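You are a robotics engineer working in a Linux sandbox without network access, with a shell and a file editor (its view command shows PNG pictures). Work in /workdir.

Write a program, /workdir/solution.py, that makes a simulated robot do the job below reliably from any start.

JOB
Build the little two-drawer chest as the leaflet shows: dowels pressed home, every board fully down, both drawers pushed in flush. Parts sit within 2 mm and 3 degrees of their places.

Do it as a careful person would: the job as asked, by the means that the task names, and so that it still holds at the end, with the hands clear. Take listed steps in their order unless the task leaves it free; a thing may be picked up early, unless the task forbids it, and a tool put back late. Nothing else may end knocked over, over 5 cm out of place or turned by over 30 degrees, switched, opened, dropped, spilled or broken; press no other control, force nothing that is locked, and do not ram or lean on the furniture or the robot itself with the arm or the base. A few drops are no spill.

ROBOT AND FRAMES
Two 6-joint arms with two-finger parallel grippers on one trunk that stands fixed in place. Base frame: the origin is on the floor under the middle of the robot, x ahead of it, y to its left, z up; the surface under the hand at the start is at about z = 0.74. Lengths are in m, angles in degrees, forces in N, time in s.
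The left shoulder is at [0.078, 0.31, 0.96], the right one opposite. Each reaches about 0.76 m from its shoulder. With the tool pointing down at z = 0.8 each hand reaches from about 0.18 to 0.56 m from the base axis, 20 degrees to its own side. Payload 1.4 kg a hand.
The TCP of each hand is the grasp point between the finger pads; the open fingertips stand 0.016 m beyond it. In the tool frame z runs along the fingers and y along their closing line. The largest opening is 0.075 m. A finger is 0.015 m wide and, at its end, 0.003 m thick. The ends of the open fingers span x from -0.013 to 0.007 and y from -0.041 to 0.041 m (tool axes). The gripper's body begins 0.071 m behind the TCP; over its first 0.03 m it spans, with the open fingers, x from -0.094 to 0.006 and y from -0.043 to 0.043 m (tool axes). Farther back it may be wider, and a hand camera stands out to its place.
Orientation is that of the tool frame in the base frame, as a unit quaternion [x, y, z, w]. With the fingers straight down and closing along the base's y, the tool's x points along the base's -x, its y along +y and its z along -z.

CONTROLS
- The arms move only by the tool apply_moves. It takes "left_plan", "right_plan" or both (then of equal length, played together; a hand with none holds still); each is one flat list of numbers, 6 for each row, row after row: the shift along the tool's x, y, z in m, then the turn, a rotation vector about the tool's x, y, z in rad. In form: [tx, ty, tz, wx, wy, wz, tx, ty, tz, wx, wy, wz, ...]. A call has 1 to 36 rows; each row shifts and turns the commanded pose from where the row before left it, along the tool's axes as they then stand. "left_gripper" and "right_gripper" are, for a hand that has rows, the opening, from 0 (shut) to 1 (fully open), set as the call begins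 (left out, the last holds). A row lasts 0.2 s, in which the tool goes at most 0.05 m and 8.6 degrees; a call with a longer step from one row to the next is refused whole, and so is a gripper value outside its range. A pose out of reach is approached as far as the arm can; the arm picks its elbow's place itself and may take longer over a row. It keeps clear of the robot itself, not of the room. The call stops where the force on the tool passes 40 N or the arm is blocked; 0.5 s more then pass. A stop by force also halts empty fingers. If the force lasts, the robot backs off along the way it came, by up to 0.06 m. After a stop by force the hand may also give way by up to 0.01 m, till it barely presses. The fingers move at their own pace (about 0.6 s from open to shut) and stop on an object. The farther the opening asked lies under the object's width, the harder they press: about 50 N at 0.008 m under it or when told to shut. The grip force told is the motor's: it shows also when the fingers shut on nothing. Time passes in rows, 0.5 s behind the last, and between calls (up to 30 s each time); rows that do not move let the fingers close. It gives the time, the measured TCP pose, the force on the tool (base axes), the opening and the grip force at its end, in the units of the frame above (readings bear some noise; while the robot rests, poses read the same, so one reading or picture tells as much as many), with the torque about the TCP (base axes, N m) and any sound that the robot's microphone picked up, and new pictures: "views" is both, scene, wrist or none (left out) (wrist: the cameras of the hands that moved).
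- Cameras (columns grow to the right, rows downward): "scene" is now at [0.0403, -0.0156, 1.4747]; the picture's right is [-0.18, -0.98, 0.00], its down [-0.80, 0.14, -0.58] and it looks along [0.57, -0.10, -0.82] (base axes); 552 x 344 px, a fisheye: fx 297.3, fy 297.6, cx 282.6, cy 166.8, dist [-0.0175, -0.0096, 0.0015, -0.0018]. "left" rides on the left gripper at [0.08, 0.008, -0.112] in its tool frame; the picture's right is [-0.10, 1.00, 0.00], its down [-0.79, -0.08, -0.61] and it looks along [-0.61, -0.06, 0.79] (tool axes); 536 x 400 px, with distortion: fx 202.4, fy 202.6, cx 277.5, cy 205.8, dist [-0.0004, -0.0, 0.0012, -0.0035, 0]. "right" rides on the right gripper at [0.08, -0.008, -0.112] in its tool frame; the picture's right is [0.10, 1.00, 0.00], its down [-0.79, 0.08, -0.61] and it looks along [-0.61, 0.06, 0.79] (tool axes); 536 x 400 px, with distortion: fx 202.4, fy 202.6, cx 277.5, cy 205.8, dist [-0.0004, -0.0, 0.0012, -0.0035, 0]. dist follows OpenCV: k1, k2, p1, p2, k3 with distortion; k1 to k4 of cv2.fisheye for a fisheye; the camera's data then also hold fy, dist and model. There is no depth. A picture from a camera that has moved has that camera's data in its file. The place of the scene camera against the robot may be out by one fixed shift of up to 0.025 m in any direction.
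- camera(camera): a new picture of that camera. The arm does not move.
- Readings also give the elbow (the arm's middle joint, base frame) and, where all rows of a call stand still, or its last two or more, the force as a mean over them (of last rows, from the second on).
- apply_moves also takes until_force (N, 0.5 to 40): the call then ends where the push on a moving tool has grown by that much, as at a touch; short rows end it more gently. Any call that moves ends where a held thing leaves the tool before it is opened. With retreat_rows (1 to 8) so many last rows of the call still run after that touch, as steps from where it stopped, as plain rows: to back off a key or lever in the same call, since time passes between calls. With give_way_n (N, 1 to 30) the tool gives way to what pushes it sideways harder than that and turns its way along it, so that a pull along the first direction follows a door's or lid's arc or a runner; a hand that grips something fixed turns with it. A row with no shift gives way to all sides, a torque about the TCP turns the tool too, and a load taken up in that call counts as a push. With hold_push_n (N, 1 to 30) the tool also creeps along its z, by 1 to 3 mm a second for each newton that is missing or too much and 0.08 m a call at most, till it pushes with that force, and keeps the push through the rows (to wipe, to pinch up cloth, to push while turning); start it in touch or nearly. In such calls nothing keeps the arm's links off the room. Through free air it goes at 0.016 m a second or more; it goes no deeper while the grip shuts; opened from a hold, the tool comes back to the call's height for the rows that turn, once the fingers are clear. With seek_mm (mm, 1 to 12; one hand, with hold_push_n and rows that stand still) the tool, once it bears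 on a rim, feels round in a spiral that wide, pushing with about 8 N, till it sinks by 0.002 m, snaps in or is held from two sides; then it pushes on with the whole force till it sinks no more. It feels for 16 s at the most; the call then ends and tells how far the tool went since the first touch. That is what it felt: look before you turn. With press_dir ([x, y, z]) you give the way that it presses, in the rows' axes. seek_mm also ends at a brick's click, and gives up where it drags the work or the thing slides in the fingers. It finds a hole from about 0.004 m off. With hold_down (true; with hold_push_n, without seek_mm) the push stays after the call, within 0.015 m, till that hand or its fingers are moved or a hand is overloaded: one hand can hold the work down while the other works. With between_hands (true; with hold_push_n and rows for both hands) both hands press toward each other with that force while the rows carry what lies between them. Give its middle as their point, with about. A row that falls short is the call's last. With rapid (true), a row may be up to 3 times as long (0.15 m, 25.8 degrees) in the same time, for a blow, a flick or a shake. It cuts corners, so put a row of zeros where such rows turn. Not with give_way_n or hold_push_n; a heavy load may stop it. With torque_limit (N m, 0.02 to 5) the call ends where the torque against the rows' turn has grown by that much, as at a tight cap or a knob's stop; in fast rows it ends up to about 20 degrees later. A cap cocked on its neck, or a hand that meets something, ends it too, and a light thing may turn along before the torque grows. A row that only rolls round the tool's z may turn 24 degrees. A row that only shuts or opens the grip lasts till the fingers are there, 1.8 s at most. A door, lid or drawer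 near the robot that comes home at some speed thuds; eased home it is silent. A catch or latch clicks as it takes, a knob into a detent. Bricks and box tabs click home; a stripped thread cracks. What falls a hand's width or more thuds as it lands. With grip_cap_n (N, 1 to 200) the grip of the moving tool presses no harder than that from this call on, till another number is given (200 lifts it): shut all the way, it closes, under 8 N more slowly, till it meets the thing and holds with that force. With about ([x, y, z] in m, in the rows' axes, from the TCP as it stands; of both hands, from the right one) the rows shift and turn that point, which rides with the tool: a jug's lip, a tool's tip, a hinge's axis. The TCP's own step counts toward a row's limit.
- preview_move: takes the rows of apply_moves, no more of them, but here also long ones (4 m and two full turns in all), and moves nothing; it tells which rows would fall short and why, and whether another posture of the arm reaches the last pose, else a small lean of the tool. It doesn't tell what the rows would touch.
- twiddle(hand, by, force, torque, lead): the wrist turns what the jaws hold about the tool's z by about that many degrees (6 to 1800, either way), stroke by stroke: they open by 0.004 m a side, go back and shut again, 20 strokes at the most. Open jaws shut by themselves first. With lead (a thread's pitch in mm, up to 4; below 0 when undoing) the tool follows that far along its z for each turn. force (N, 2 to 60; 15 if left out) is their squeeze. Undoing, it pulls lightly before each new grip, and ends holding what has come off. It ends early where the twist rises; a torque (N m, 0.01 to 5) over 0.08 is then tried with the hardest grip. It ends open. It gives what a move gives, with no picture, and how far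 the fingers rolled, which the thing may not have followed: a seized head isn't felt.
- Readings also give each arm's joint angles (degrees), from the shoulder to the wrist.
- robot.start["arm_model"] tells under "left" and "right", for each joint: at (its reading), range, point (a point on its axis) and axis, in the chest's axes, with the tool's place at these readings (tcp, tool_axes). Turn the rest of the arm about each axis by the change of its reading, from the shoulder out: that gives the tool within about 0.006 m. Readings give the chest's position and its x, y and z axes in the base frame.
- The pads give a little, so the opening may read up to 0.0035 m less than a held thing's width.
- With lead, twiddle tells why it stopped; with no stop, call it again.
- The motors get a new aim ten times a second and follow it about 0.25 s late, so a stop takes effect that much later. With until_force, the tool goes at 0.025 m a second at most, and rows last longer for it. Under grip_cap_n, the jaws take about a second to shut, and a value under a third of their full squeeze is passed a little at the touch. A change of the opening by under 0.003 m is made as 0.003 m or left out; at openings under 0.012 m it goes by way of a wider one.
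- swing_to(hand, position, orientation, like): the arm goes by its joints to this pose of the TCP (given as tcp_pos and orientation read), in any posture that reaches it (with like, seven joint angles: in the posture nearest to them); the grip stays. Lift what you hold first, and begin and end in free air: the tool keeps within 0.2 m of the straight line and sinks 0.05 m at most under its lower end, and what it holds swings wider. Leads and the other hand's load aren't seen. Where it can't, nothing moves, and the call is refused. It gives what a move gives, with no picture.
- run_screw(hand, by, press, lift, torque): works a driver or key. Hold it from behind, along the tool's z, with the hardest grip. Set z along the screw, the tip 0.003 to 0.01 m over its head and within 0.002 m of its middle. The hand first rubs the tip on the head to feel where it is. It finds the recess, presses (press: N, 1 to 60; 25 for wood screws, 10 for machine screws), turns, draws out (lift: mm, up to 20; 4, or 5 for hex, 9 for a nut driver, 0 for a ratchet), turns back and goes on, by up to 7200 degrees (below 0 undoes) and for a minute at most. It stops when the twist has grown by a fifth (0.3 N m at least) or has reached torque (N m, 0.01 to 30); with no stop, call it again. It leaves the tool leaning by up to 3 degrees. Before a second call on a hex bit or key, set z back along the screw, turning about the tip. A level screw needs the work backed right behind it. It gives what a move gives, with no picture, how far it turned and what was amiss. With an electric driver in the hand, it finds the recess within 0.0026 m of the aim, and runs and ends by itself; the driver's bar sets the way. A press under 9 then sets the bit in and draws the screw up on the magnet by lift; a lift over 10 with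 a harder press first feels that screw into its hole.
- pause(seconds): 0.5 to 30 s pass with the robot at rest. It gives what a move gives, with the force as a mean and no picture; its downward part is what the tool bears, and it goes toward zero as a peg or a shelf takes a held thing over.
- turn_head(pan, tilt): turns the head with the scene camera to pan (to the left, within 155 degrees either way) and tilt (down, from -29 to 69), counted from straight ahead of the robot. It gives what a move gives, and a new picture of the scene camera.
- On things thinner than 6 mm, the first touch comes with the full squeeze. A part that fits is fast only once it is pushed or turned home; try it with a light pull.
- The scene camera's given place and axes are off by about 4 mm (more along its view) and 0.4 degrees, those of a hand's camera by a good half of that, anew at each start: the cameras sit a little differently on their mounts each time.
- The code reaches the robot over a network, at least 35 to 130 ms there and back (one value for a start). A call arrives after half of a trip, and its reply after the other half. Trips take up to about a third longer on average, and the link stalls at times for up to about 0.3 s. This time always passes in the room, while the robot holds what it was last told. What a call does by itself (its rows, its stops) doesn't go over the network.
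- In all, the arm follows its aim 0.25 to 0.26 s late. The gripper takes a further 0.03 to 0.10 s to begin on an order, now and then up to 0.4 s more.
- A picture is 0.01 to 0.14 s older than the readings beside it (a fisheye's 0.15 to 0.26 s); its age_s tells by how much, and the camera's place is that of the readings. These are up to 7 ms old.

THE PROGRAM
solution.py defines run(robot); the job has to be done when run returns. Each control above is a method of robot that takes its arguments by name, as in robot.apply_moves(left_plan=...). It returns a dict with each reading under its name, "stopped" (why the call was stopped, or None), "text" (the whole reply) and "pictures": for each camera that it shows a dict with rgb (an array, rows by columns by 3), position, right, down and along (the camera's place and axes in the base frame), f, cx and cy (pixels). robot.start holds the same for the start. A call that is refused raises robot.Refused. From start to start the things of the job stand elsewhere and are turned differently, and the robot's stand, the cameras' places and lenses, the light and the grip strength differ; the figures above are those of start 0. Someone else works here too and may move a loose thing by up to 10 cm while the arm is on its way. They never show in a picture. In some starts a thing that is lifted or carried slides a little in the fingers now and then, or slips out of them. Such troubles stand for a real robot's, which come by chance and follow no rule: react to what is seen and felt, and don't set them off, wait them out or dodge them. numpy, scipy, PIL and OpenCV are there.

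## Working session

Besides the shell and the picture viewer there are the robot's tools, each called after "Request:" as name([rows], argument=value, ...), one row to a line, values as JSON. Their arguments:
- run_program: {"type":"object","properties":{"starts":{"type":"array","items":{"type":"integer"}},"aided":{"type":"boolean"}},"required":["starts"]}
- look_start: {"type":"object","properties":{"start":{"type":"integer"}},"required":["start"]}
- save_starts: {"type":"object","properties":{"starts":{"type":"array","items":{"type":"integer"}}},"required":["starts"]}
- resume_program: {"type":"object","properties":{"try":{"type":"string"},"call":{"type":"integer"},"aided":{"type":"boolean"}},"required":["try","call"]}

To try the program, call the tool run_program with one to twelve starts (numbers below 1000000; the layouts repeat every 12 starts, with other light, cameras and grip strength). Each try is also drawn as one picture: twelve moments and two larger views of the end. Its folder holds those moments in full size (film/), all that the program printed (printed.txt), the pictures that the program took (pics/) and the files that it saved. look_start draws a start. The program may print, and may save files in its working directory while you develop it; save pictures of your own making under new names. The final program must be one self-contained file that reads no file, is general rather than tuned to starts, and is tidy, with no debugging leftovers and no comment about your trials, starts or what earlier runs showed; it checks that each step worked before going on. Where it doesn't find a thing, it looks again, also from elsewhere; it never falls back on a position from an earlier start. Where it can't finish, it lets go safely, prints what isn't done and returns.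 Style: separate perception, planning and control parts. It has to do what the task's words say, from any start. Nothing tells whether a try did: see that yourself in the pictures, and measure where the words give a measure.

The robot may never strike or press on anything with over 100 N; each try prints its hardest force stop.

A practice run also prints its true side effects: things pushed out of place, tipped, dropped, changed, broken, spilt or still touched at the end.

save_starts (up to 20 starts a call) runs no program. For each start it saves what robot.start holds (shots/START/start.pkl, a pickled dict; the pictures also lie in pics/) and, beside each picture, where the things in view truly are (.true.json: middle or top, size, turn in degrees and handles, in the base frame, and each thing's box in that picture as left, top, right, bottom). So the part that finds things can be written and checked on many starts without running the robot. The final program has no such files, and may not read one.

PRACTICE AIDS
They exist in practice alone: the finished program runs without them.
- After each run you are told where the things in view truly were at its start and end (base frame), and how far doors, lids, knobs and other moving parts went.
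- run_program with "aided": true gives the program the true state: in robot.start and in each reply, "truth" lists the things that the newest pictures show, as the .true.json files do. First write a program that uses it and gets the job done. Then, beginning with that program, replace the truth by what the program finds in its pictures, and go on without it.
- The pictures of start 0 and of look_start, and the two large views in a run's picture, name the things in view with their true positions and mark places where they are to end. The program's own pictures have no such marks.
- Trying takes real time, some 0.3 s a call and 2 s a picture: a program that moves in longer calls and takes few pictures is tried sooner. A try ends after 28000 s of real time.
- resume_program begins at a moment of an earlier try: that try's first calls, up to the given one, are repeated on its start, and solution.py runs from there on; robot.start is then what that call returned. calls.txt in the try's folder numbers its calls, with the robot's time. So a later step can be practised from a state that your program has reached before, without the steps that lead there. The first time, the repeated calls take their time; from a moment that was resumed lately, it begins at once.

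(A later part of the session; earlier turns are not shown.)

```bash
cd /workdir; wc -l src/*.py; cat src/a_geometry.py src/b_kit.py
```

```text
   114 src/a_geometry.py
   158 src/b_kit.py
   148 src/c_arm.py
   391 src/d_vision.py
    97 src/e_calibration.py
   235 src/f_search.py
   152 src/g_grips.py
   350 src/h_planner.py
   226 src/i_control.py
   166 src/j_survey.py
   185 src/k_board.py
   273 src/l_dowels.py
   141 src/m_carcass.py
   125 src/n_drawers.py
   104 src/z_job.py
    20 src/zz_run.py
  2885 total
"""Builds the two-drawer chest of the leaflet with a two-armed robot.

The work is described in the frame of the blue work board (x away from the robot, y to the
left, z up from the board's face).  The parts of the program are: geometry and kit, arm model,
perception, planning, control, and the steps of the job.
"""
import contextlib
import copy
import functools
import itertools

import cv2
import numpy as np
from scipy.spatial.transform import Rotation

MM = 0.001
DEG = np.pi / 180
HANDS = ('left', 'right')
UP = np.array([0, 0, 1.0])


class Trouble(Exception):
    """A step could not be done the way it was tried."""


# ======================================================================================
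# Geometry
# ======================================================================================

def rot_x(a):
    c, s = np.cos(a), np.sin(a)
    return np.array([[1, 0, 0], [0, c, -s], [0, s, c]])


def rot_y(a):
    c, s = np.cos(a), np.sin(a)
    return np.array([[c, 0, s], [0, 1, 0], [-s, 0, c]])


def rot_z(a):
    c, s = np.cos(a), np.sin(a)
    return np.array([[c, -s, 0], [s, c, 0], [0, 0, 1]])


def rot_about(vector):
    return cv2.Rodrigues(np.asarray(vector, float))[0]


def rotvec(R):
    return Rotation.from_matrix(R).as_rotvec()


def pose(p=(0, 0, 0), R=None):
    T = np.eye(4)
    T[:3, 3] = p
    if R is not None:
        T[:3, :3] = R
    return T


def inverse(T):
    return np.linalg.inv(T)


def apply(T, points):
    """One or many points, moved by one or many poses."""
    points = np.asarray(points)
    shift = T[..., :3, 3] if T.ndim == 2 or points.ndim == 1 else T[..., None, :3, 3]
    return points @ np.swapaxes(T[..., :3, :3], -1, -2) + shift


def step_pose(step):
    """Pose of a small step: a shift and a rotation vector."""
    return pose(step[:3], rot_about(step[3:]))


def step_between(A, B):
    """The step, in the axes of A, that leads from pose A to pose B."""
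    return np.r_[A[:3, :3].T @ (B[:3, 3] - A[:3, 3]), rotvec(A[:3, :3].T @ B[:3, :3])]


def shifted(T, shift):
    T = T.copy()
    T[..., :3, 3] += shift
    return T


def raised(T, height):
    return shifted(T, (0, 0, height))


def blend(A, B, share):
    return A @ step_pose(share * step_between(A, B))


def unit(v):
    v = np.asarray(v, float)
    return v / np.linalg.norm(v, axis=-1, keepdims=True)


def heading(T):
    return np.arctan2(T[1, 0], T[0, 0])


def surface(lo, hi, spacing):
    """Points on the faces of a box."""
    counts = np.maximum(np.ceil((hi - lo) / spacing).astype(int), 1)
    cells = np.stack(np.meshgrid(*(np.arange(n + 1) for n in counts)), axis=-1).reshape(-1, 3)
    return lo + (hi - lo) * cells[np.any((cells == 0) | (cells == counts), axis=1)] / counts


def spread(x, y, z, rx, ry, rz):
    """Covariance of a pose from standard deviations in millimetres and degrees."""
    return np.diag(np.square([x * MM, y * MM, z * MM, rx * DEG, ry * DEG, rz * DEG]))


# ======================================================================================
# The kit: shapes of the parts, in millimetres, each in its own frame
# ======================================================================================

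OTHER, WHITE, BLUE, WOOD, PINK, BLACK, BROWN, GREY = range(8)
RESTING = spread(1.5, 1.5, 0.1, 0.05, 0.05, 0.8)


class Part:
    """A rigid thing, and where it is.

    Its outline comes from boxes and from round pieces (pins, holes); the bulk lists further
    boxes that only take up room.  The play is the covariance of the ways in which it can shift.
    A held part has a hand, and a grip: its pose in that tool's frame.  A part that has been
    put on the chest has that for its base, until it is found to be home.
    """

    def __init__(self, name, boxes=(), rounds=(), bulk=(), at=None, edges=True):
        self.name = name
        self.boxes, self.bulk = ([(np.array(b[0:6:2]) * MM, np.array(b[1:6:2]) * MM, b[6]) for b in group]
                                 for group in (boxes, bulk))
        self.rounds = [(points * MM, colour) for points, colour in rounds]
        self.edges = edges
        self.pose = self.taken_from = np.eye(4) if at is None else at
        self.cov, self.play = spread(0.4, 0.4, 0.2, 0.1, 0.1, 0.2), RESTING
        self.hand = self.grip = self.base = None
        self.home = self.lost = False

    def doubt(self, play, frame=None):
        """Sets how uncertain the pose is, along and about the axes of a frame (or of the board, at the part)."""
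        local = inverse(self.pose) @ (pose(self.pose[:3, 3]) if frame is None else frame)
        turn = np.kron(np.eye(2), local[:3, :3])
        turn[:3, 3:] = np.cross(local[:3, 3], local[:3, :3].T).T
        self.cov = self.play = turn @ play @ turn.T

    def stir(self, size):
        """Allows for the part having shifted by so many times its play."""
        self.cov = self.cov + size ** 2 * self.play

    def rest(self, level):
        """Takes the part to stand upright on a level."""
        self.pose = pose([*self.pose[:2, 3], level], rot_z(heading(self.pose)))
        self.doubt(RESTING)

    def at(self, place):
        """A copy at another pose."""
        twin = copy.copy(self)
        twin.pose = place
        return twin

    def shell(self, spacing=0.015):
        """Points all over the part, in its own frame."""
        return np.vstack([surface(lo, hi, spacing) for lo, hi, _ in self.boxes + self.bulk])


def turned(profile, x=0.0, y=0.0):
    """Points on an upright round piece; the profile lists (height, radius)."""
    a = np.arange(16) * np.pi / 8
    return np.vstack([np.c_[x + r * np.cos(a), y + r * np.sin(a), np.full(16, z)] for z, r in profile])


PEGS = (-42, 30)
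PLINTH_TOP = 17
HOLES = [(x, y) for y in (-127.5, 0, 127.5) for x in PEGS]
HOLDER_Y = -178
HOLDER_HOLES = [(x, HOLDER_Y) for x in (-100, -60, -20, 20, 60, 100)]
UPRIGHTS = {'partition': (54.2, 185, 0), 'right side': (67.5, 232, -127.5), 'left side': (67.5, 279, 127.5)}
BACK_Y = 322
RACKS = [(y, 40, 8) for _, y, _ in UPRIGHTS.values()] + [(BACK_Y, 75, 2)]
TABLE = -9
RAILS = (-150, -50)


def make_board():
    """The work board with all that is fixed to it: a dowel holder, rails and clips."""
    rails = [(*RAILS, y - 6, y + 6, 0, 25, BLACK) for y in (-70, 70)]
    clips = [(a * x - 8, a * x + 8, y + b * (half + 3) - 3, y + b * (half + 3) + 3, 0, 16, BLACK)
             for y, x, half in RACKS for a in (-1, 1) for b in (-1, 1)]
    boxes = [(-180, 180, -350.3, 350.3, -8, -0.7, BLUE), (-120, 120, -193.3, -163, 0.5, 11.3, BLACK)]
    return Part('work board', boxes, bulk=rails + clips)


class Chest(Part):
    """The plinth with all that has come home on it; its frame is under the plinth's middle."""

    def __init__(self):
        holes = [(turned([(PLINTH_TOP, 4.2)], x, y), BLACK) for x, y in HOLES]
        super().__init__('chest', [(-67.4, 67.4, -134.8, 134.8, 2.5, 16.8, WHITE)], holes, at=pose((0.085, 0, 0)))

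    def join(self, part, place):
        """Makes a part a piece of the chest, at a place in its frame."""
        boxes, bulk = ([(*np.sort(apply(place, [lo, hi]), axis=0), colour) for lo, hi, colour in group]
                       for group in (part.boxes, part.bulk))
        bare = [(points, colour) for points, colour in self.rounds
                if not any(np.all((lo < points.mean(axis=0)) & (points.mean(axis=0) < hi)) for lo, hi, _ in boxes + bulk)]
        self.rounds = bare + [(apply(place, points), colour) for points, colour in part.rounds]
        self.boxes, self.bulk, part.home = self.boxes + boxes, self.bulk + bulk, True


def make_upright(name):
    rear, y, _ = UPRIGHTS[name]
    pins = [(turned([(75, 4), (82.5, 4), (84.7, 2.5)], x), WOOD) for x in PEGS]
    return Part(name, [(-67.5, rear, -7.4, 7.4, 0.5, 74.7, WHITE)], pins,
                [(x - 4, x + 4, -4, 4, 75, 85, WOOD) for x in PEGS], pose((0, y * MM, 0)))


def make_back():
    return Part('back', [(-124.5, 124.5, -1.4, 1.4, -0.3, 73.2, BROWN)], at=pose((0, BACK_Y * MM, 0)))


def make_top():
    return Part('top', [(-67.4, 67.4, -134.8, 134.8, 0.3, 14.8, WHITE), (55.6, 67.4, -134.8, 134.8, 14.8, 40, WHITE)],
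                at=pose((-0.1, 0, 0.025)))


def make_drawer(at):
    """A drawer; its frame is at the middle of the front's lower edge, with x toward the back."""
    boxes = [(0, 7.8, -55.1, 55.1, 0.5, 72.8, PINK), (7.8, 116.5, -55.1, -50.2, 0, 62.8, WOOD), (7.8, 116.5, 50.2, 55.1, 0, 62.8, WOOD),
             (113.7, 118.7, -52.5, 52.5, 0, 62.8, WOOD), (7.8, 113.7, -50.2, 50.2, 0, 4.2, WOOD)]
    knob = turned([(-20, 5), (-16, 8.5), (-12, 4.5)])[:, ::-1] + [0, 0, 39]
    return Part('drawer', boxes, [(knob, WOOD)], [(-20, 0, -8.5, 8.5, 30.5, 47.5, WOOD)], at)


def make_dowel(at):
    """A dowel; its frame is in its middle, with z along it."""
    shape = turned([(-15, 2.6), (-13.3, 4), (13.3, 4), (15, 2.6)])
    return Part('dowel', rounds=[(shape, WOOD)], bulk=[(-3.8, 3.8, -3.8, 3.8, -15, 15, WOOD)], at=at)


def make_room(distance):
    """The table, and the space taken by the leaflets, by things beside the board and by the robot."""
    trunk = 160 - distance / MM
    return Part('room', [(-215, 600, -900, 900, -60, TABLE, GREY)], edges=False, bulk=[
        (265, 600, -900, 900, TABLE, 260, OTHER), (-215, 270, 395, 900, TABLE, 70, OTHER),
        (-215, 270, -900, -395, TABLE, 70, OTHER), (trunk - 200, trunk, -900, 900, -300, 700, OTHER)])


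class World:
    """What is known of the things on the table."""

    def __init__(self):
        self.room, self.board, self.chest = None, make_board(), Chest()
        self.uprights = [make_upright(name) for name in UPRIGHTS]
        self.back, self.top = make_back(), make_top()
        self.drawers, self.dowels = [], []

    def parts(self):
        """The work board, and all that can move on it."""
        parts = [self.board, self.chest, *self.uprights, self.back, self.top, *self.drawers, *self.dowels]
        return [part for part in parts if not part.home]

    def loose_dowels(self):
        return [dowel for dowel in self.dowels if not dowel.hand]

    def load(self, hand):
        return next((part for part in self.parts() if part.hand == hand), None)
```

```bash
cd /workdir; cat src/c_arm.py src/e_calibration.py
```

```text
# ======================================================================================
# The arms: kinematics in the robot's base frame, and the shape of a hand
# ======================================================================================

SHOULDER = {'left': np.array([0.06, 0.3, 0.96]), 'right': np.array([0.06, -0.3, 0.96])}
SHOULDER_OUT, UPPER_ARM, FOREARM, FOREARM_BEND, WRIST = 0.0191, 0.264, 0.2531, 0.2398, 0.0748
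TOOL = np.array([0.0441, 0, 0.1654])
JOINT_LOW = np.array([-120, -60, 27, -81, -80, -110]) * DEG
JOINT_HIGH = np.array([120, 105, 165, 81, 80, 110]) * DEG
STIFFNESS = np.array([350, 350, 350, 20, 20, 20.0])
STICKING = np.array([0.06, 0.28, 0.1, 0.45, 0.4, 0.38]) * DEG
FULL_OPENING = 0.075
TIP = 0.016


def chain(q, hand):
    """The joints' places and axes, and the tool's pose."""
    R1 = rot_z(q[0])
    R2, R3, R4 = R1 @ rot_y(q[1]), R1 @ rot_y(q[1] + q[2] - FOREARM_BEND), R1 @ rot_y(q[1] + q[2] + q[3])
    R6 = R4 @ rot_x(q[4]) @ rot_z(q[5])
    shoulder = SHOULDER[hand] + SHOULDER_OUT * R1[:, 0]
    elbow = shoulder + UPPER_ARM * R2[:, 2]
    wrist = elbow + FOREARM * R3[:, 2]
    hub = wrist + WRIST * R4[:, 2]
    places = np.array([SHOULDER[hand], shoulder, elbow, wrist, hub, hub])
    axes = np.array([R1[:, 2], R1[:, 1], R1[:, 1], R1[:, 1], R4[:, 0], R6[:, 2]])
    return places, axes, pose(hub + R6 @ TOOL, R6)


def forward(q, hand):
    return chain(q, hand)[2]


def jacobian(q, hand, point=(0, 0, 0)):
    """Shift and turn (base axes) of a point of the tool for a turn of each joint."""
    places, axes, tool = chain(q, hand)
    return np.vstack([np.cross(axes, apply(tool, point) - places).T, axes.T])


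def backward(T, hand):
    """Joint angles for one or many tool poses; NaN beyond the arm's length."""
    R = T[..., :3, :3]
    hub = T[..., :3, 3] - R @ TOOL - SHOULDER[hand]
    q0 = np.arctan2(hub[..., 1], hub[..., 0])
    c, s = np.cos(q0)[..., None], np.sin(q0)[..., None]
    ahead, aside = c * R[..., 0, :] + s * R[..., 1, :], c * R[..., 1, :] - s * R[..., 0, :]
    pitch = np.arctan2(ahead[..., 2], R[..., 2, 2]) % (2 * np.pi)
    out = np.hypot(hub[..., 0], hub[..., 1]) - SHOULDER_OUT - WRIST * np.sin(pitch)
    up = hub[..., 2] - WRIST * np.cos(pitch)
    cosine = (out ** 2 + up ** 2 - UPPER_ARM ** 2 - FOREARM ** 2) / (2 * UPPER_ARM * FOREARM)
    bend = np.where(np.abs(cosine) < 1, np.arccos(np.clip(cosine, -1, 1)), np.nan)
    q1 = np.arctan2(out, up) - np.arctan2(FOREARM * np.sin(bend), UPPER_ARM + FOREARM * np.cos(bend))
    q2 = bend + FOREARM_BEND
    return np.stack([q0, q1, q2, pitch - q1 - q2, -np.arcsin(np.clip(aside[..., 2], -1, 1)),
                     np.arctan2(aside[..., 0], aside[..., 1])], axis=-1)


def read_joints(reply, hand):
    """Joint angles that agree best with the rounded readings of joints, elbow and tool."""
    angles = reply[hand + '_joint angles']
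    side = -1 if hand == 'left' else 1
    q = np.array([side * angles[0], angles[1], angles[3], angles[4], side * (angles[5] - 90), side * angles[6]]) * DEG
    places, axes, tool = chain(q, hand)
    elbow = np.cross(axes, places[2] - places).T * [1, 1, 0, 0, 0, 0]
    turn = Rotation.from_quat(reply[hand + '_orientation']).as_matrix() @ tool[:3, :3].T
    J = np.vstack([np.eye(6), jacobian(q, hand), elbow[:2]])
    gap = np.r_[np.zeros(6), reply[hand + '_tcp_pos'] - tool[:3, 3], rotvec(turn), (reply[hand + '_elbow'] - places[2])[:2]]
    weight = 1 / np.r_[[0.04 * DEG] * 6, [0.06 * MM] * 3, [0.05 * DEG] * 3, [0.12 * MM] * 2]
    return q + np.linalg.lstsq(J * weight[:, None], gap * weight, rcond=None)[0]


def joint_room(q):
    """How far the nearest joint is from its limit; negative if beyond it or out of reach."""
    return np.nan_to_num(np.minimum(q - JOINT_LOW, JOINT_HIGH - q), nan=-1.0).min(axis=-1)


def skeleton(q, hand):
    """Points along an arm's two long links, and then along its wrist and hand."""
    places, _, tool = chain(q, hand)
    joints = np.vstack([places[1:5], apply(tool, [[-0.044, 0, -0.04]])])
    return np.vstack([np.linspace(joints[:-1], joints[1:], 6, axis=1).reshape(-1, 3), apply(tool, [[0.07, 0, -0.125]])])


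def elbow_room(one, another):
    """How much more room than they need the long links of two skeletons leave for the other arm."""
    gaps = np.linalg.norm(one[:, None] - another, axis=2)
    return min(gaps[:12].min(), gaps[:, :12].min()) - 0.125


def tool_axes(azimuth, tilt, roll=0.0):
    """Fingers down, tilted forward toward the azimuth with the camera underneath, then rolled."""
    return rot_z(azimuth) @ rot_y(-tilt) @ np.diag([-1.0, 1, -1]) @ rot_z(roll)


# Along a finger, in millimetres: z in the tool frame, x of its back edge, its thickness.
FINGER = np.array([(16, -6, 3), (12, -10, 3.7), (8, -13.5, 4.5), (0, -20.5, 6.2), (-10, -30, 9.5), (-20, -41, 12.5),
                   (-32, -58, 16), (-42, -80, 19), (-54, -94, 23), (-68, -94, 25)])
FINGER_FRONT = 6
HAND_BOXES = [(-94, 7, -44, 44, -101, -68, BLACK), (-76, -12, -32, 32, -200, -101, BLACK),
              (-12, 70, -10, 10, -134, -122, BLACK), (66, 100, -22, 22, -138, -114, BLACK), (72, 92, -22, 22, -114, -104, BLACK)]


def hand_boxes(width):
    """Boxes round a hand that is open this wide."""
    half = width / MM / 2
    boxes = list(HAND_BOXES)
    for (z1, front, thin), (z0, back, thick) in zip(FINGER[:-1], FINGER[1:]):
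        outer, edge = half + (thin + thick) / 2, (front + back) / 2
        boxes += [(edge, FINGER_FRONT, low, high, z0, z1, BLACK) for low, high in ((half, outer), (-outer, -half))]
    return boxes


def make_hand(hand, width, at):
    part = Part(hand + ' hand', hand_boxes(width), at=at, edges=False)
    part.hand = hand
    return part


def make_fingertips(width, at):
    """The ends of both fingers, as their camera sees them."""
    half = width / MM / 2 + 0.4
    corners = np.array([(x, half + y, z) for z, back, thick in ((16, -5.5, 2.75), (2, -18.5, 5.5))
                        for x in (back, 5.2) for y in (0, thick)])
    return Part('fingertips', rounds=[(corners * [1, side, 1], BLACK) for side in (1, -1)], at=at)


class Arm:
    """One arm: its readings, its command, the side of its gears' play, and the sag of its joints."""

    def __init__(self, hand, reply):
        self.hand = hand
        self.q = self.command = read_joints(reply, hand)
        self.command_known = True
        self.sense, self.sag = np.zeros(6), np.zeros(6)
        self.read(reply)

    def read(self, reply):
        """Takes in new readings and tells how far the joints have gone."""
        before, self.q = self.q, read_joints(reply, self.hand)
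        moved = self.q - before
        self.sense = np.clip(self.sense + moved / (0.12 * DEG) * (np.abs(moved) > 0.07 * DEG), -1, 1)
        lead = self.command - self.q
        self.sag = np.clip(self.sag, lead - 1.3 * STICKING, lead + 1.3 * STICKING)
        self.width = reply[self.hand + '_width']
        self.gripping = self.width > 0.001 and reply[self.hand + '_grasp_force'] > 5
        return np.linalg.norm(moved)


class Calibration:
    """Learns from the pictures where the hands truly are for given joint readings.

    A Kalman filter holds the board's pose in the base frame and, for each arm, a shift and a
    tilt of its base, joint offsets, sag, play, the camera's seat and a slowly changing rest.
    """

    BOARD = 4
    ARM = 35
    REST = np.r_[[0.15 * DEG] * 6, [0.4 * MM] * 3]
    PRIOR = np.r_[[12 * MM] * 3, [0.4 * DEG] * 2, np.array([1, 2, 2, 3, 2.5, 3.5]) * DEG, [0.7 * DEG] * 3,
                  [0.06 * DEG] * 6, [1.5 * MM] * 3, [0.2 * DEG] * 3, REST]
    PLAY = np.array([-0.03, -0.09, 0, -0.05, -0.1, -0.13]) * DEG
    NOISE = spread(0.15, 0.15, 0.15, 0.05, 0.05, 0.05)

    def __init__(self, seats):
        self.seat = seats
        self.fingers = {hand: inverse(seats[hand]) for hand in HANDS}
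        self.state = np.zeros(self.BOARD + 2 * self.ARM)
        self.cov = np.diag(np.square(np.r_[np.zeros(self.BOARD), self.PRIOR, self.PRIOR]))

    def span(self, hand):
        first = self.BOARD + self.ARM * HANDS.index(hand)
        return slice(first, first + self.ARM)

    def board(self, state=None):
        """The board's pose in the base frame."""
        state = self.state if state is None else state
        return pose(state[:3], rot_z(state[3]))

    def set_board(self, T, shift, turn):
        self.state[:self.BOARD] = *T[:3, 3], heading(T)
        self.doubt_board(shift, turn, lift=shift / 2)

    def doubt_board(self, shift, turn, lift=0.0):
        self.cov[:self.BOARD, :self.BOARD] += np.diag(np.square([shift, shift, lift, turn]))

    def terms(self, hand, state):
        """Board frame from the arm's own frame, and the camera's seat on the tool."""
        a = state[self.span(hand)]
        base = pose(SHOULDER[hand] + a[:3] + a[32:], rot_about([a[3], a[4], 0])) @ pose(-SHOULDER[hand])
        return inverse(self.board(state)) @ base, self.seat[hand] @ step_pose(a[20:26])

    def offsets(self, hand, q, sense, state):
        a = state[self.span(hand)]
        upper, fore, tool = np.sin([q[..., 1], q[..., 1] + q[..., 2] - FOREARM_BEND, q[..., 1:4].sum(axis=-1)])
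        sag = np.stack([0 * upper, a[11] * (upper + fore), a[12] * fore, a[13] * tool, 0 * upper, 0 * upper], axis=-1)
        return a[5:11] + sag + (self.PLAY + a[14:20]) * sense + a[26:32]

    def camera(self, hand, q, sense, state=None):
        state = self.state if state is None else state
        frame, seat = self.terms(hand, state)
        true = q + self.offsets(hand, q, sense, state)
        return frame @ (forward(true, hand) if true.ndim == 1 else np.array([forward(t, hand) for t in true])) @ seat

    def tool(self, hand, q, sense=0.0):
        """True pose of the fingers in the board frame, at one or many sets of readings."""
        return self.camera(hand, q, sense) @ self.fingers[hand]

    def joints(self, hand, tools, sense=0.0):
        """The readings at which the fingers are at one or many poses of the board frame."""
        frame, seat = self.terms(hand, self.state)
        true = backward(inverse(frame) @ tools @ inverse(seat @ self.fingers[hand]), hand)
        return true - self.offsets(hand, true - self.state[self.span(hand)][5:11], sense, self.state)

    def travelled(self, hand, angle):
        """The unexplained rest of the error fades and is renewed as the joints travel."""
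        rest = np.arange(len(self.state))[self.span(hand)][26:]
        keep = np.exp(-0.04 - angle / (25 * DEG))
        self.state[rest] *= keep
        self.cov[rest] *= keep
        self.cov[:, rest] *= keep
        self.cov[rest, rest] += (1 - keep ** 2) * self.REST ** 2

    def expect(self, hand, q, sense):
        """The camera's pose, its covariance, and how it depends on the state."""
        T = self.camera(hand, q, sense)
        H = np.zeros((6, len(self.state)))
        back = inverse(T)
        for i in np.r_[:self.BOARD, self.span(hand)]:
            state = self.state.copy()
            state[i] += 1e-6
            D = back @ self.camera(hand, q, sense, state)
            H[:, i] = np.array([D[0, 3], D[1, 3], D[2, 3], D[2, 1], D[0, 2], D[1, 0]]) / 1e-6
        return T, H @ self.cov @ H.T + self.NOISE, H

    def learn(self, hand, q, sense, picture):
        """Takes in a camera pose that was fitted with the expected one as its prior."""
        T, S, H = self.expect(hand, q, sense)
        gain = self.cov @ H.T @ np.linalg.inv(S)
        self.state += gain @ step_between(T, picture.pose)
        self.state += gain @ step_between(self.camera(hand, q, sense), picture.pose) * (np.trace(S[3:, 3:]) > DEG ** 2)
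        values, vectors = np.linalg.eigh(S - picture.cov)
        self.cov -= gain @ (vectors * np.maximum(values, 0)) @ vectors.T @ gain.T
        self.cov = (self.cov + self.cov.T) / 2
```

```bash
cd /workdir; cat src/d_vision.py
```

```text
# ======================================================================================
# Perception: pictures, outlines of the parts in them, and fits of poses to the outlines
# ======================================================================================

# Usual log brightness and log red/blue ratio of each material; unknown for OTHER.
TINT = np.array([[np.nan, np.nan], [0, 0.05], [-0.8, -0.45], [-0.4, 0.6], [-0.4, 0.3],
                 [-1.6, 0.05], [-1.2, 0.65], [-0.15, 0.0]])
BOX_EDGES = [(axis, a, b) for axis in range(3) for a in (0, 1) for b in (0, 1)]


class Picture:
    """One picture, its lens, and the camera's pose in the board frame."""

    def __init__(self, data, hand=None):
        self.hand = hand
        self.rgb = data['rgb'].astype(np.float32)
        self.size = np.array(self.rgb.shape[1::-1])
        self.focal = np.array([data['f'], data.get('fy', data['f'])])
        self.centre = np.array([data['cx'], data['cy']])
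        self.dist = np.r_[data.get('dist', ()), np.zeros(5)][:5]
        self.fisheye = data.get('model') == 'fisheye'
        u, _, v = np.linalg.svd(np.array([data['right'], data['down'], data['along']]).T)
        self.given = pose(data['position'], u @ v)
        self.pose = self.given
        self.cov = self.solids = self.free = self.outline = self.counts = None
        self.blockers, self.sound = [], False

    def bend(self, xy):
        r2 = np.sum(xy * xy, axis=-1, keepdims=True)
        if self.fisheye:
            r = np.sqrt(r2) + 1e-12
            angle = np.arctan(r)
            return xy * angle * np.polyval(np.r_[self.dist[3::-1], 1], angle ** 2) / r
        k1, k2, p1, p2, k3 = self.dist
        p = np.array([p2, p1])
        return xy * (1 + r2 * (k1 + r2 * (k2 + r2 * k3)) + 2 * (xy @ p)[..., None]) + p * r2

    def project(self, points):
        """Pixels and depths of points of the board frame."""
        local = (points - self.pose[:3, 3]) @ self.pose[:3, :3]
        depth = local[..., 2]
        xy = np.clip(local[..., :2] / np.maximum(depth, 1e-4)[..., None], -8, 8)
        return self.bend(xy) * self.focal + self.centre, depth

    def rays(self, pixels):
        """Directions through pixels, scaled to unit depth."""
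        bent = (np.asarray(pixels, float) - self.centre) / self.focal
        if self.fisheye:
            r = np.linalg.norm(bent, axis=-1, keepdims=True) + 1e-12
            angle = r
            for _ in range(4):
                angle = r / np.polyval(np.r_[self.dist[3::-1], 1], angle ** 2)
            xy = bent * np.tan(np.minimum(angle, 1.5)) / r
        else:
            xy = bent
            for _ in range(3):
                xy = xy + bent - self.bend(xy)
        return np.concatenate([xy, np.ones_like(xy[..., :1])], axis=-1) @ self.pose[:3, :3].T

    def on_level(self, pixels, z):
        rays = self.rays(pixels)
        return self.pose[:3, 3] + rays * ((z - self.pose[2, 3]) / rays[..., 2:])

    def inside(self, pixels, margin=2):
        return np.all((pixels > margin) & (pixels < self.size - 1 - margin), axis=-1)

    def sample(self, pixels, image=None):
        image = self.rgb if image is None else image
        flat = pixels.reshape(-1, pixels.shape[-2], 2).astype(np.float32)
        values = cv2.remap(image, flat, None, cv2.INTER_LINEAR, borderMode=cv2.BORDER_REPLICATE)
        return values.reshape(pixels.shape[:-1] + image.shape[2:])


class Solids:
    """The boxes of some parts as they stand, for rays and distances."""

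    def __init__(self, parts, bulk=True):
        rows = [(part, lo, hi, colour) for part in parts for lo, hi, colour in part.boxes + part.bulk * bulk]
        self.parts = [row[0] for row in rows]
        self.axes = np.array([part.pose[:3, :3] for part in self.parts]).reshape(-1, 3, 3)
        self.middle = np.array([apply(part.pose, (lo + hi) / 2) for part, lo, hi, _ in rows]).reshape(-1, 3)
        self.half = np.array([(hi - lo) / 2 for _, lo, hi, _ in rows]).reshape(-1, 3)
        self.colour = np.array([row[3] for row in rows] + [OTHER])

    def cast(self, origin, rays):
        """For each ray the depth of the first hit, the box (-1 for none) and its face."""
        shape = rays.shape[:-1]
        rays = rays.reshape(-1, 3).astype(np.float32)
        start = np.einsum('bji,bj->bi', self.axes, origin - self.middle)
        enters, leave = [], np.inf
        for axis in range(3):
            slope = 1 / (rays @ self.axes[:, :, axis].T.astype(np.float32) + np.float32(1e-9))
            middle = -start[:, axis].astype(np.float32) * slope
            reach = self.half[:, axis].astype(np.float32) * np.abs(slope)
            enters.append(middle - reach)
            leave = np.minimum(leave, middle + reach)
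        enter = np.maximum(np.maximum(enters[0], enters[1]), enters[2])
        enter[(enter > leave) | (enter < 0.02)] = np.inf
        box = enter.argmin(axis=1)
        row = np.arange(len(box))
        depth = enter[row, box]
        face = np.argmax([e[row, box] for e in enters], axis=0)
        none = np.isinf(depth)
        return depth.reshape(shape), np.where(none, -1, box).reshape(shape), np.where(none, 0, face).reshape(shape)

    def distance(self, points, far=0.04, steep=1.0):
        """Signed distance of each point from the nearest box, up to a limit; heights count steep times."""
        flat = points.reshape(-1, 3).astype(np.float32)
        order = np.argsort(flat[:, 1])
        x, y, z = ordered = np.ascontiguousarray(flat[order].T)
        least = np.full(len(flat), far, np.float32)
        reach = np.einsum('bij,bj->bi', np.abs(self.axes), self.half) + far
        low, high = self.middle - reach, self.middle + reach
        for b in np.flatnonzero(np.all((high > ordered.min(axis=1)) & (low < ordered.max(axis=1)), axis=1)):
            i, j = np.searchsorted(y, np.float32([low[b, 1], high[b, 1]]))
            near = i + np.flatnonzero((z[i:j] < high[b, 2]) & (x[i:j] > low[b, 0]) & (x[i:j] < high[b, 0]))
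            beyond = np.abs(self.axes[b].T @ (ordered[:, near] - self.middle[b][:, None])) - self.half[b][:, None]
            beyond[np.abs(self.axes[b, 2]).argmax()] *= steep
            outside = np.sqrt(np.square(np.maximum(beyond, 0)).sum(axis=0))
            least[near] = np.minimum(least[near], outside + np.minimum(beyond.max(axis=0), 0))
        result = np.empty_like(least)
        result[order] = least
        return result.reshape(points.shape[:-1])


def box_pieces(picture, part):
    """Short pieces (from, to) of the box edges of a part that face the camera."""
    eye = apply(inverse(part.pose), picture.pose[:3, 3])
    lines = []
    for lo, hi, _ in part.boxes:
        ends = (lo, hi)
        facing = (eye < lo, eye > hi)
        for axis, a, b in BOX_EDGES:
            i, j = (axis + 1) % 3, (axis + 2) % 3
            if facing[a][i] or facing[b][j]:
                line = np.array([lo, hi])
                line[:, i], line[:, j] = ends[a][i], ends[b][j]
                lines.append(line)
    if not lines:
        return np.zeros((0, 2, 3))
    lines = apply(part.pose, np.array(lines))
    share = np.linspace(0, 1, 41)
    pixels, depth = picture.project(lines[:, :1] + share[:, None] * (lines[:, 1:] - lines[:, :1]))
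    seen = picture.inside(pixels, -10) & (depth > 0.02)
    lengths = np.linalg.norm(np.diff(pixels, axis=1), axis=2) * (seen[:, 1:] & seen[:, :-1])
    pieces = [np.zeros((0, 2, 3))]
    for line, run in zip(lines, np.c_[np.zeros(len(lines)), np.cumsum(lengths, axis=1)]):
        if run[-1] > 7:
            cuts = np.interp(np.linspace(1.5, run[-1] - 1.5, int(run[-1] / 16) + 2), run, share)
            points = line[0] + cuts[:, None] * (line[1] - line[0])
            pieces.append(np.stack([points[:-1], points[1:]], axis=1))
    return np.concatenate(pieces)


def round_pieces(picture, points):
    """Short pieces of the outline of a convex round piece, with its inside on their left."""
    pixels, depth = picture.project(points)
    if depth.min() < 0.02 or not picture.inside(pixels).any():
        return np.zeros((0, 2, 3))
    hull = cv2.convexHull(pixels.astype(np.float32), clockwise=True, returnPoints=False)[:, 0]
    hull = np.r_[hull, hull[0]]
    run = np.r_[0, np.cumsum(np.linalg.norm(np.diff(pixels[hull], axis=0), axis=1))]
    if run[-1] < 11:
        return np.zeros((0, 2, 3))
    middles = np.linspace(0, run[-1], max(6, int(run[-1] / 4)), endpoint=False)
    at = (middles[:, None] + [-0.8, 0.8]) % run[-1]
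    return np.stack([np.interp(at, run, points[hull, axis]) for axis in range(3)], axis=-1)


class Outline:
    """The pieces of outline that a picture should show of some parts."""

    def __init__(self, picture, parts, solids):
        pieces, owner, colour = [np.zeros((0, 2, 3))], [], []
        for index, part in enumerate(parts):
            if part.edges:
                groups = [(round_pieces(picture, apply(part.pose, points)), c) for points, c in part.rounds]
                for found, c in groups + [(box_pieces(picture, part), -1)]:
                    pieces.append(found)
                    owner += [index] * len(found)
                    colour += [c] * len(found)
        pieces, owner, colour = np.concatenate(pieces), np.array(owner, int), np.array(colour, int)
        pixels, depth = picture.project(pieces)
        along = unit(pixels[:, 1] - pixels[:, 0] + 1e-9)
        normal = np.c_[-along[:, 1], along[:, 0]]
        across = pixels[:, :, None] + np.array([-2.6, -0.8, 0.8, 2.6])[:, None] * normal[:, None, None]
        hit, box, face = solids.cast(picture.pose[:3, 3], picture.rays(across))
        label, seen = box * 3 + face, solids.colour[box]
        is_round = colour >= 0
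        hidden = hit < (depth * 0.96 - 0.002)[:, :, None]
        grazing = picture.focal[0] * 0.06
        near = np.abs(hit - depth[:, :, None]) < depth[:, :, None] / grazing
        index_of = {id(part): index for index, part in enumerate(parts)}
        own = np.array([index_of.get(id(part), -1) for part in solids.parts] + [-1])[box] == owner[:, None, None]
        step = (label[:, :, 1] != label[:, :, 2]) & np.any((own & near)[:, :, 1:3], axis=2)
        flush = (face[:, :, 1] == face[:, :, 2]) & (seen[:, :, 1] == seen[:, :, 2]) & np.all(near[:, :, 1:3], axis=2)
        step &= ~(flush & np.all(own[:, :, 1:3], axis=2))
        contrast = seen[:, :, 1] != seen[:, :, 2]
        alone = (label[:, :, 0] == label[:, :, 1]) & (label[:, :, 2] == label[:, :, 3])
        plain = (seen[:, :, 0] == seen[:, :, 1]) & (seen[:, :, 2] == seen[:, :, 3])
        good_box = np.all(step & (alone | (contrast & plain)), axis=1) & np.all(seen[:, 0] == seen[:, 1], axis=1)
        covered = hit < (depth - 0.0006 - depth / picture.focal[0])[:, :, None]
        sunk = np.any(covered[:, :, 1], axis=1) & (colour != BLACK)
        good_round = ~sunk & ~np.any(hidden[:, :, :2] | (hidden & ~own)[:, :, 2:], axis=(1, 2))
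        keep = np.where(is_round, good_round, good_box) & np.all(picture.inside(pixels, 4), axis=1)
        sides = np.c_[np.where(is_round, colour, seen[:, 0, 1]), seen[:, 0, 2]]

        self.picture, self.owner, self.sides = picture, owner[keep], sides[keep]
        self.pixels, self.normal, self.points = pixels[keep], normal[keep], pieces[keep].mean(axis=1)
        self.noise = np.where(is_round, 0.5, np.where(np.all(alone & contrast, axis=1), 0.3, 0.55))[keep]
        moved = picture.project(self.points[:, None] + np.vstack([np.zeros(3), 1e-4 * np.eye(3)]))[0]
        self.slope = np.einsum('nij,nj->ni', moved[:, 1:] - moved[:, :1], self.normal) / 1e-4
        self.trust = np.zeros(len(self.owner))

    def search(self, reach):
        """The four likeliest edges across each piece: their offsets in pixels and their weights."""
        if len(self.owner) == 0:
            return np.zeros((0, 4)), np.zeros((0, 4))
        steps = np.arange(-reach - 2, reach + 2.1, 0.5)
        share = np.linspace(0, 1, 7)[:, None]
        line = self.pixels[:, :1] + share * (self.pixels[:, 1:] - self.pixels[:, :1])
        profile = self.picture.sample(line[:, :, None] + steps[:, None] * self.normal[:, None, None]).mean(axis=1)
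        change = profile[:, 3:] + profile[:, 2:-1] - profile[:, 1:-2] - profile[:, :-3]
        strength = np.sqrt(np.square(change).mean(axis=2)) / 2
        before, middle, after = strength[:, :-2], strength[:, 1:-1], strength[:, 2:]
        fine = 0.25 * (after - before) / np.maximum(2 * middle - before - after, 1e-3)
        offsets = (steps[2:-3] + 0.25) + np.clip(fine, -0.25, 0.25)
        logs = np.log(profile + 12)
        jump = logs[:, :-5] - logs[:, 5:]
        light, tint = jump.mean(axis=2), jump[..., 0] - jump[..., 2]
        expected = TINT[self.sides[:, 0]] - TINT[self.sides[:, 1]]
        misfit = np.square((light - expected[:, :1]) / 0.6) + np.square((tint - 0.8 * expected[:, 1:]) / 0.28)
        match = np.where(np.isnan(misfit), 0.4, 0.04 + np.exp(-0.5 * np.nan_to_num(misfit)))
        weights = np.where((middle >= before) & (middle > after), match * middle ** 2 / (middle ** 2 + 36), 0)
        best = np.argsort(-weights * (1 - 0.3 * np.abs(offsets) / reach), axis=1)[:, :4]
        return np.take_along_axis(offsets, best, 1), np.take_along_axis(weights, best, 1)

    def jacobian(self, T):
        """Pixels that each piece moves for a step of a frame T that carries it."""
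        return np.c_[self.slope @ T[:3, :3], np.cross(self.points - T[:3, 3], self.slope) @ T[:3, :3]]


def agreement(offsets, weights, moved, width):
    """Weight of each found edge when the pieces have moved so far."""
    return weights * np.exp(-0.5 * np.square((offsets - moved[..., None]) / width))


def solve_offsets(J, offsets, weights, noise, mean, cov, widths, starts):
    """The robust step that lays the pieces on their edges, and its information matrix."""
    prior = np.linalg.inv(cov)
    trials = [np.zeros(len(mean))]
    if starts:
        draws = np.random.default_rng(0).standard_normal((starts, len(mean))) @ np.linalg.cholesky(cov).T + mean
        scores = agreement(offsets, weights, draws @ J.T, widths[0]).max(axis=2).sum(axis=1)
        trials += list(draws[np.argsort(-scores)[:5]])
    best = None
    rows = np.arange(len(J))
    for step in trials:
        for width in widths:
            for _ in range(2):
                support = agreement(offsets, weights, J @ step, width)
                choice = support.argmax(axis=1)
                trust = support[rows, choice] / (support.sum(axis=1) + 0.12)
                scale = trust / (noise ** 2 + max(width - 0.7, 0) ** 2)
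                information = J.T @ (J * scale[:, None])
                step = np.linalg.solve(information + prior, J.T @ (scale * offsets[rows, choice]) + prior @ mean)
        score = 3 * trust.sum() - 0.5 * (step - mean) @ prior @ (step - mean)
        if best is None or score > best[0]:
            best = score, step, information, trust
    return best[1:]


def fit(pictures, parts, free=(), blockers=()):
    """Adjusts the pictures' cameras and the free parts to the edges; all need a covariance.

    A held part rides on the camera of its hand, another on its base.  Returns for each part
    the number of pieces of outline that were looked for and the number found.
    """
    blocks = list(pictures) + list(free)
    cameras = {picture.hand: picture for picture in pictures}
    carrier = {id(part): cameras.get(part.hand) if part.hand else part.base for part in list(parts) + list(blockers)}
    size = 6 * len(blocks)
    cov = np.zeros((size, size))
    for i, block in enumerate(blocks):
        cov[6 * i:6 * i + 6, 6 * i:6 * i + 6] = block.cov
    total = np.zeros(size)
    reach = None
    for round_number in range(4):
        solids = Solids(list(parts) + list(blockers), bulk=False)
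        outlines = [Outline(picture, parts, solids) for picture in pictures]
        J = np.zeros((sum(len(o.owner) for o in outlines), size))
        first = 0
        for outline in outlines:
            rows = slice(first, first + len(outline.owner))
            first = rows.stop
            for i, block in enumerate(blocks):
                rides = np.array([part is block or carrier[id(part)] is block for part in parts], float)
                sign = rides[outline.owner] - (block is outline.picture)
                J[rows, 6 * i:6 * i + 6] = sign[:, None] * outline.jacobian(block.pose)
        owner = np.concatenate([o.owner for o in outlines])
        if len(J) == 0:
            trust, information = np.zeros(0), 0
            break
        if reach is None:
            doubts = np.sqrt(np.sum(J @ cov * J, axis=1))
            doubt = max(np.percentile(doubts[owner == i], 80) for i in np.unique(owner))
            reach = int(np.clip(2.5 * doubt + 2, 4, 36))
        offsets, weights = map(np.concatenate, zip(*(outline.search(reach) for outline in outlines)))
        noise = np.concatenate([outline.noise for outline in outlines])
        widths = np.geomspace(np.clip(reach / 4, 1.2, 4), 0.7, 3 if reach <= 4 else 5)
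        starts = 0 if reach <= 5 else min(25 * reach, 600)
        step, information, trust = solve_offsets(J, offsets, weights, noise, -total, cov, widths, starts)
        total += step
        for i, block in enumerate(blocks):
            before, block.pose = block.pose, block.pose @ step_pose(step[6 * i:6 * i + 6])
            for part in list(parts) + list(blockers):
                if carrier[id(part)] is block:
                    part.pose = block.pose @ inverse(before) @ part.pose
        moved = np.abs(J @ step).max()
        if moved < 0.7 and reach <= 6:
            break
        reach = 4 if moved < 8 else 6
    after = np.linalg.inv(information + np.linalg.inv(cov))
    for i, block in enumerate(blocks):
        block.cov = after[6 * i:6 * i + 6, 6 * i:6 * i + 6]
    first = 0
    for outline in outlines:
        outline.trust = trust[first:first + len(outline.owner)]
        outline.picture.outline = outline
        first += len(outline.owner)
    return {part: (int(np.sum(owner == i)), int(np.sum(trust[owner == i] > 0.4))) for i, part in enumerate(parts)}


def refine(pictures, parts, free, blockers):
    """Fits, but keeps only what the edges bear out.  Returns the parts that were found."""
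    before = {part: (part.pose, part.cov) for part in free}
    for part in free:
        part.stir(0.1)
    counts = fit(pictures, parts, free, blockers)
    seen = [part for part, (looked, found) in counts.items() if found >= max(6, 0.5 * looked)]
    for picture in pictures:
        found = (picture.outline.trust > 0.4) & np.array([part in seen for part in parts])[picture.outline.owner]
        picture.sound, picture.counts = found.sum() >= max(6, 0.36 * len(found)), counts
    for part in free:
        if part not in seen:
            part.pose, part.cov = before[part]
    return seen


def seek(pictures, part, others):
    """A clearly better pose, somewhat further afield, for a part whose outline was hardly found; or None."""
    looked, found = pictures[0].counts[part]
    if part.boxes and looked >= 14 and found < 0.68 * looked:
        for size in (3, 9):
            twin = part.at(part.pose)
            twin.stir(size)
            wanted, got = fit(list(map(copy.copy, pictures)), [twin], [twin], list(map(copy.copy, others)))[twin]
            if got > max(0.58 * wanted, 1.15 * found + 4):
                return twin.pose
    return None


def observe(pictures, parts, blockers):
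    """Refines the cameras and all parts but the first; does so anew if one of them has strayed."""
    before = [(thing, thing.pose, thing.cov) for thing in pictures + parts + blockers]
    seen = refine(pictures, parts, parts[1:], blockers)
    places = {part: seek(pictures, part, [rest for rest in parts if rest is not part] + blockers) for part in parts[1:]}
    strays = {part: place for part, place in places.items() if place is not None}
    if strays:
        for thing, place, cov in before:
            thing.pose, thing.cov = strays.get(thing, place), cov
        for part in strays:
            part.stir(1)
        seen = refine(pictures, parts, parts[1:], blockers)
    for part, (looked, found) in pictures[0].counts.items():
        missing = looked >= 25 and found < 0.3 * looked and all(picture.sound for picture in pictures)
        part.lost = bool(part.boxes) and part not in seen and (part.lost or missing)
    return seen


def foresee(picture, part, base, blockers):
    """How uncertain the corners of a part would be against a base, going by one picture that is yet to be taken."""
    outline = Outline(picture, [part, base], Solids([part, base, *blockers], bulk=False))
    noise = np.hypot(outline.noise, 0.3 * MM * np.linalg.norm(outline.slope, axis=1))
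    J = outline.jacobian(part.pose) / (noise * np.where(outline.sides[:, 0] == outline.sides[:, 1], 2, 1))[:, None]
    prior = np.linalg.inv(part.play + spread(1.5, 1.5, 1.5, 0.5, 0.5, 0.5) * (1 if part.hand else 0.2))
    cov = sum(np.linalg.inv(J[outline.owner == i].T @ J[outline.owner == i] + prior) for i in (0, 1))
    levers = np.array([np.c_[np.eye(3), np.cross(np.eye(3), corner).T] for corner in part.shell(1.0)])
    return np.sqrt(np.einsum('nij,jk,nik->n', levers, cov, levers).mean())
```

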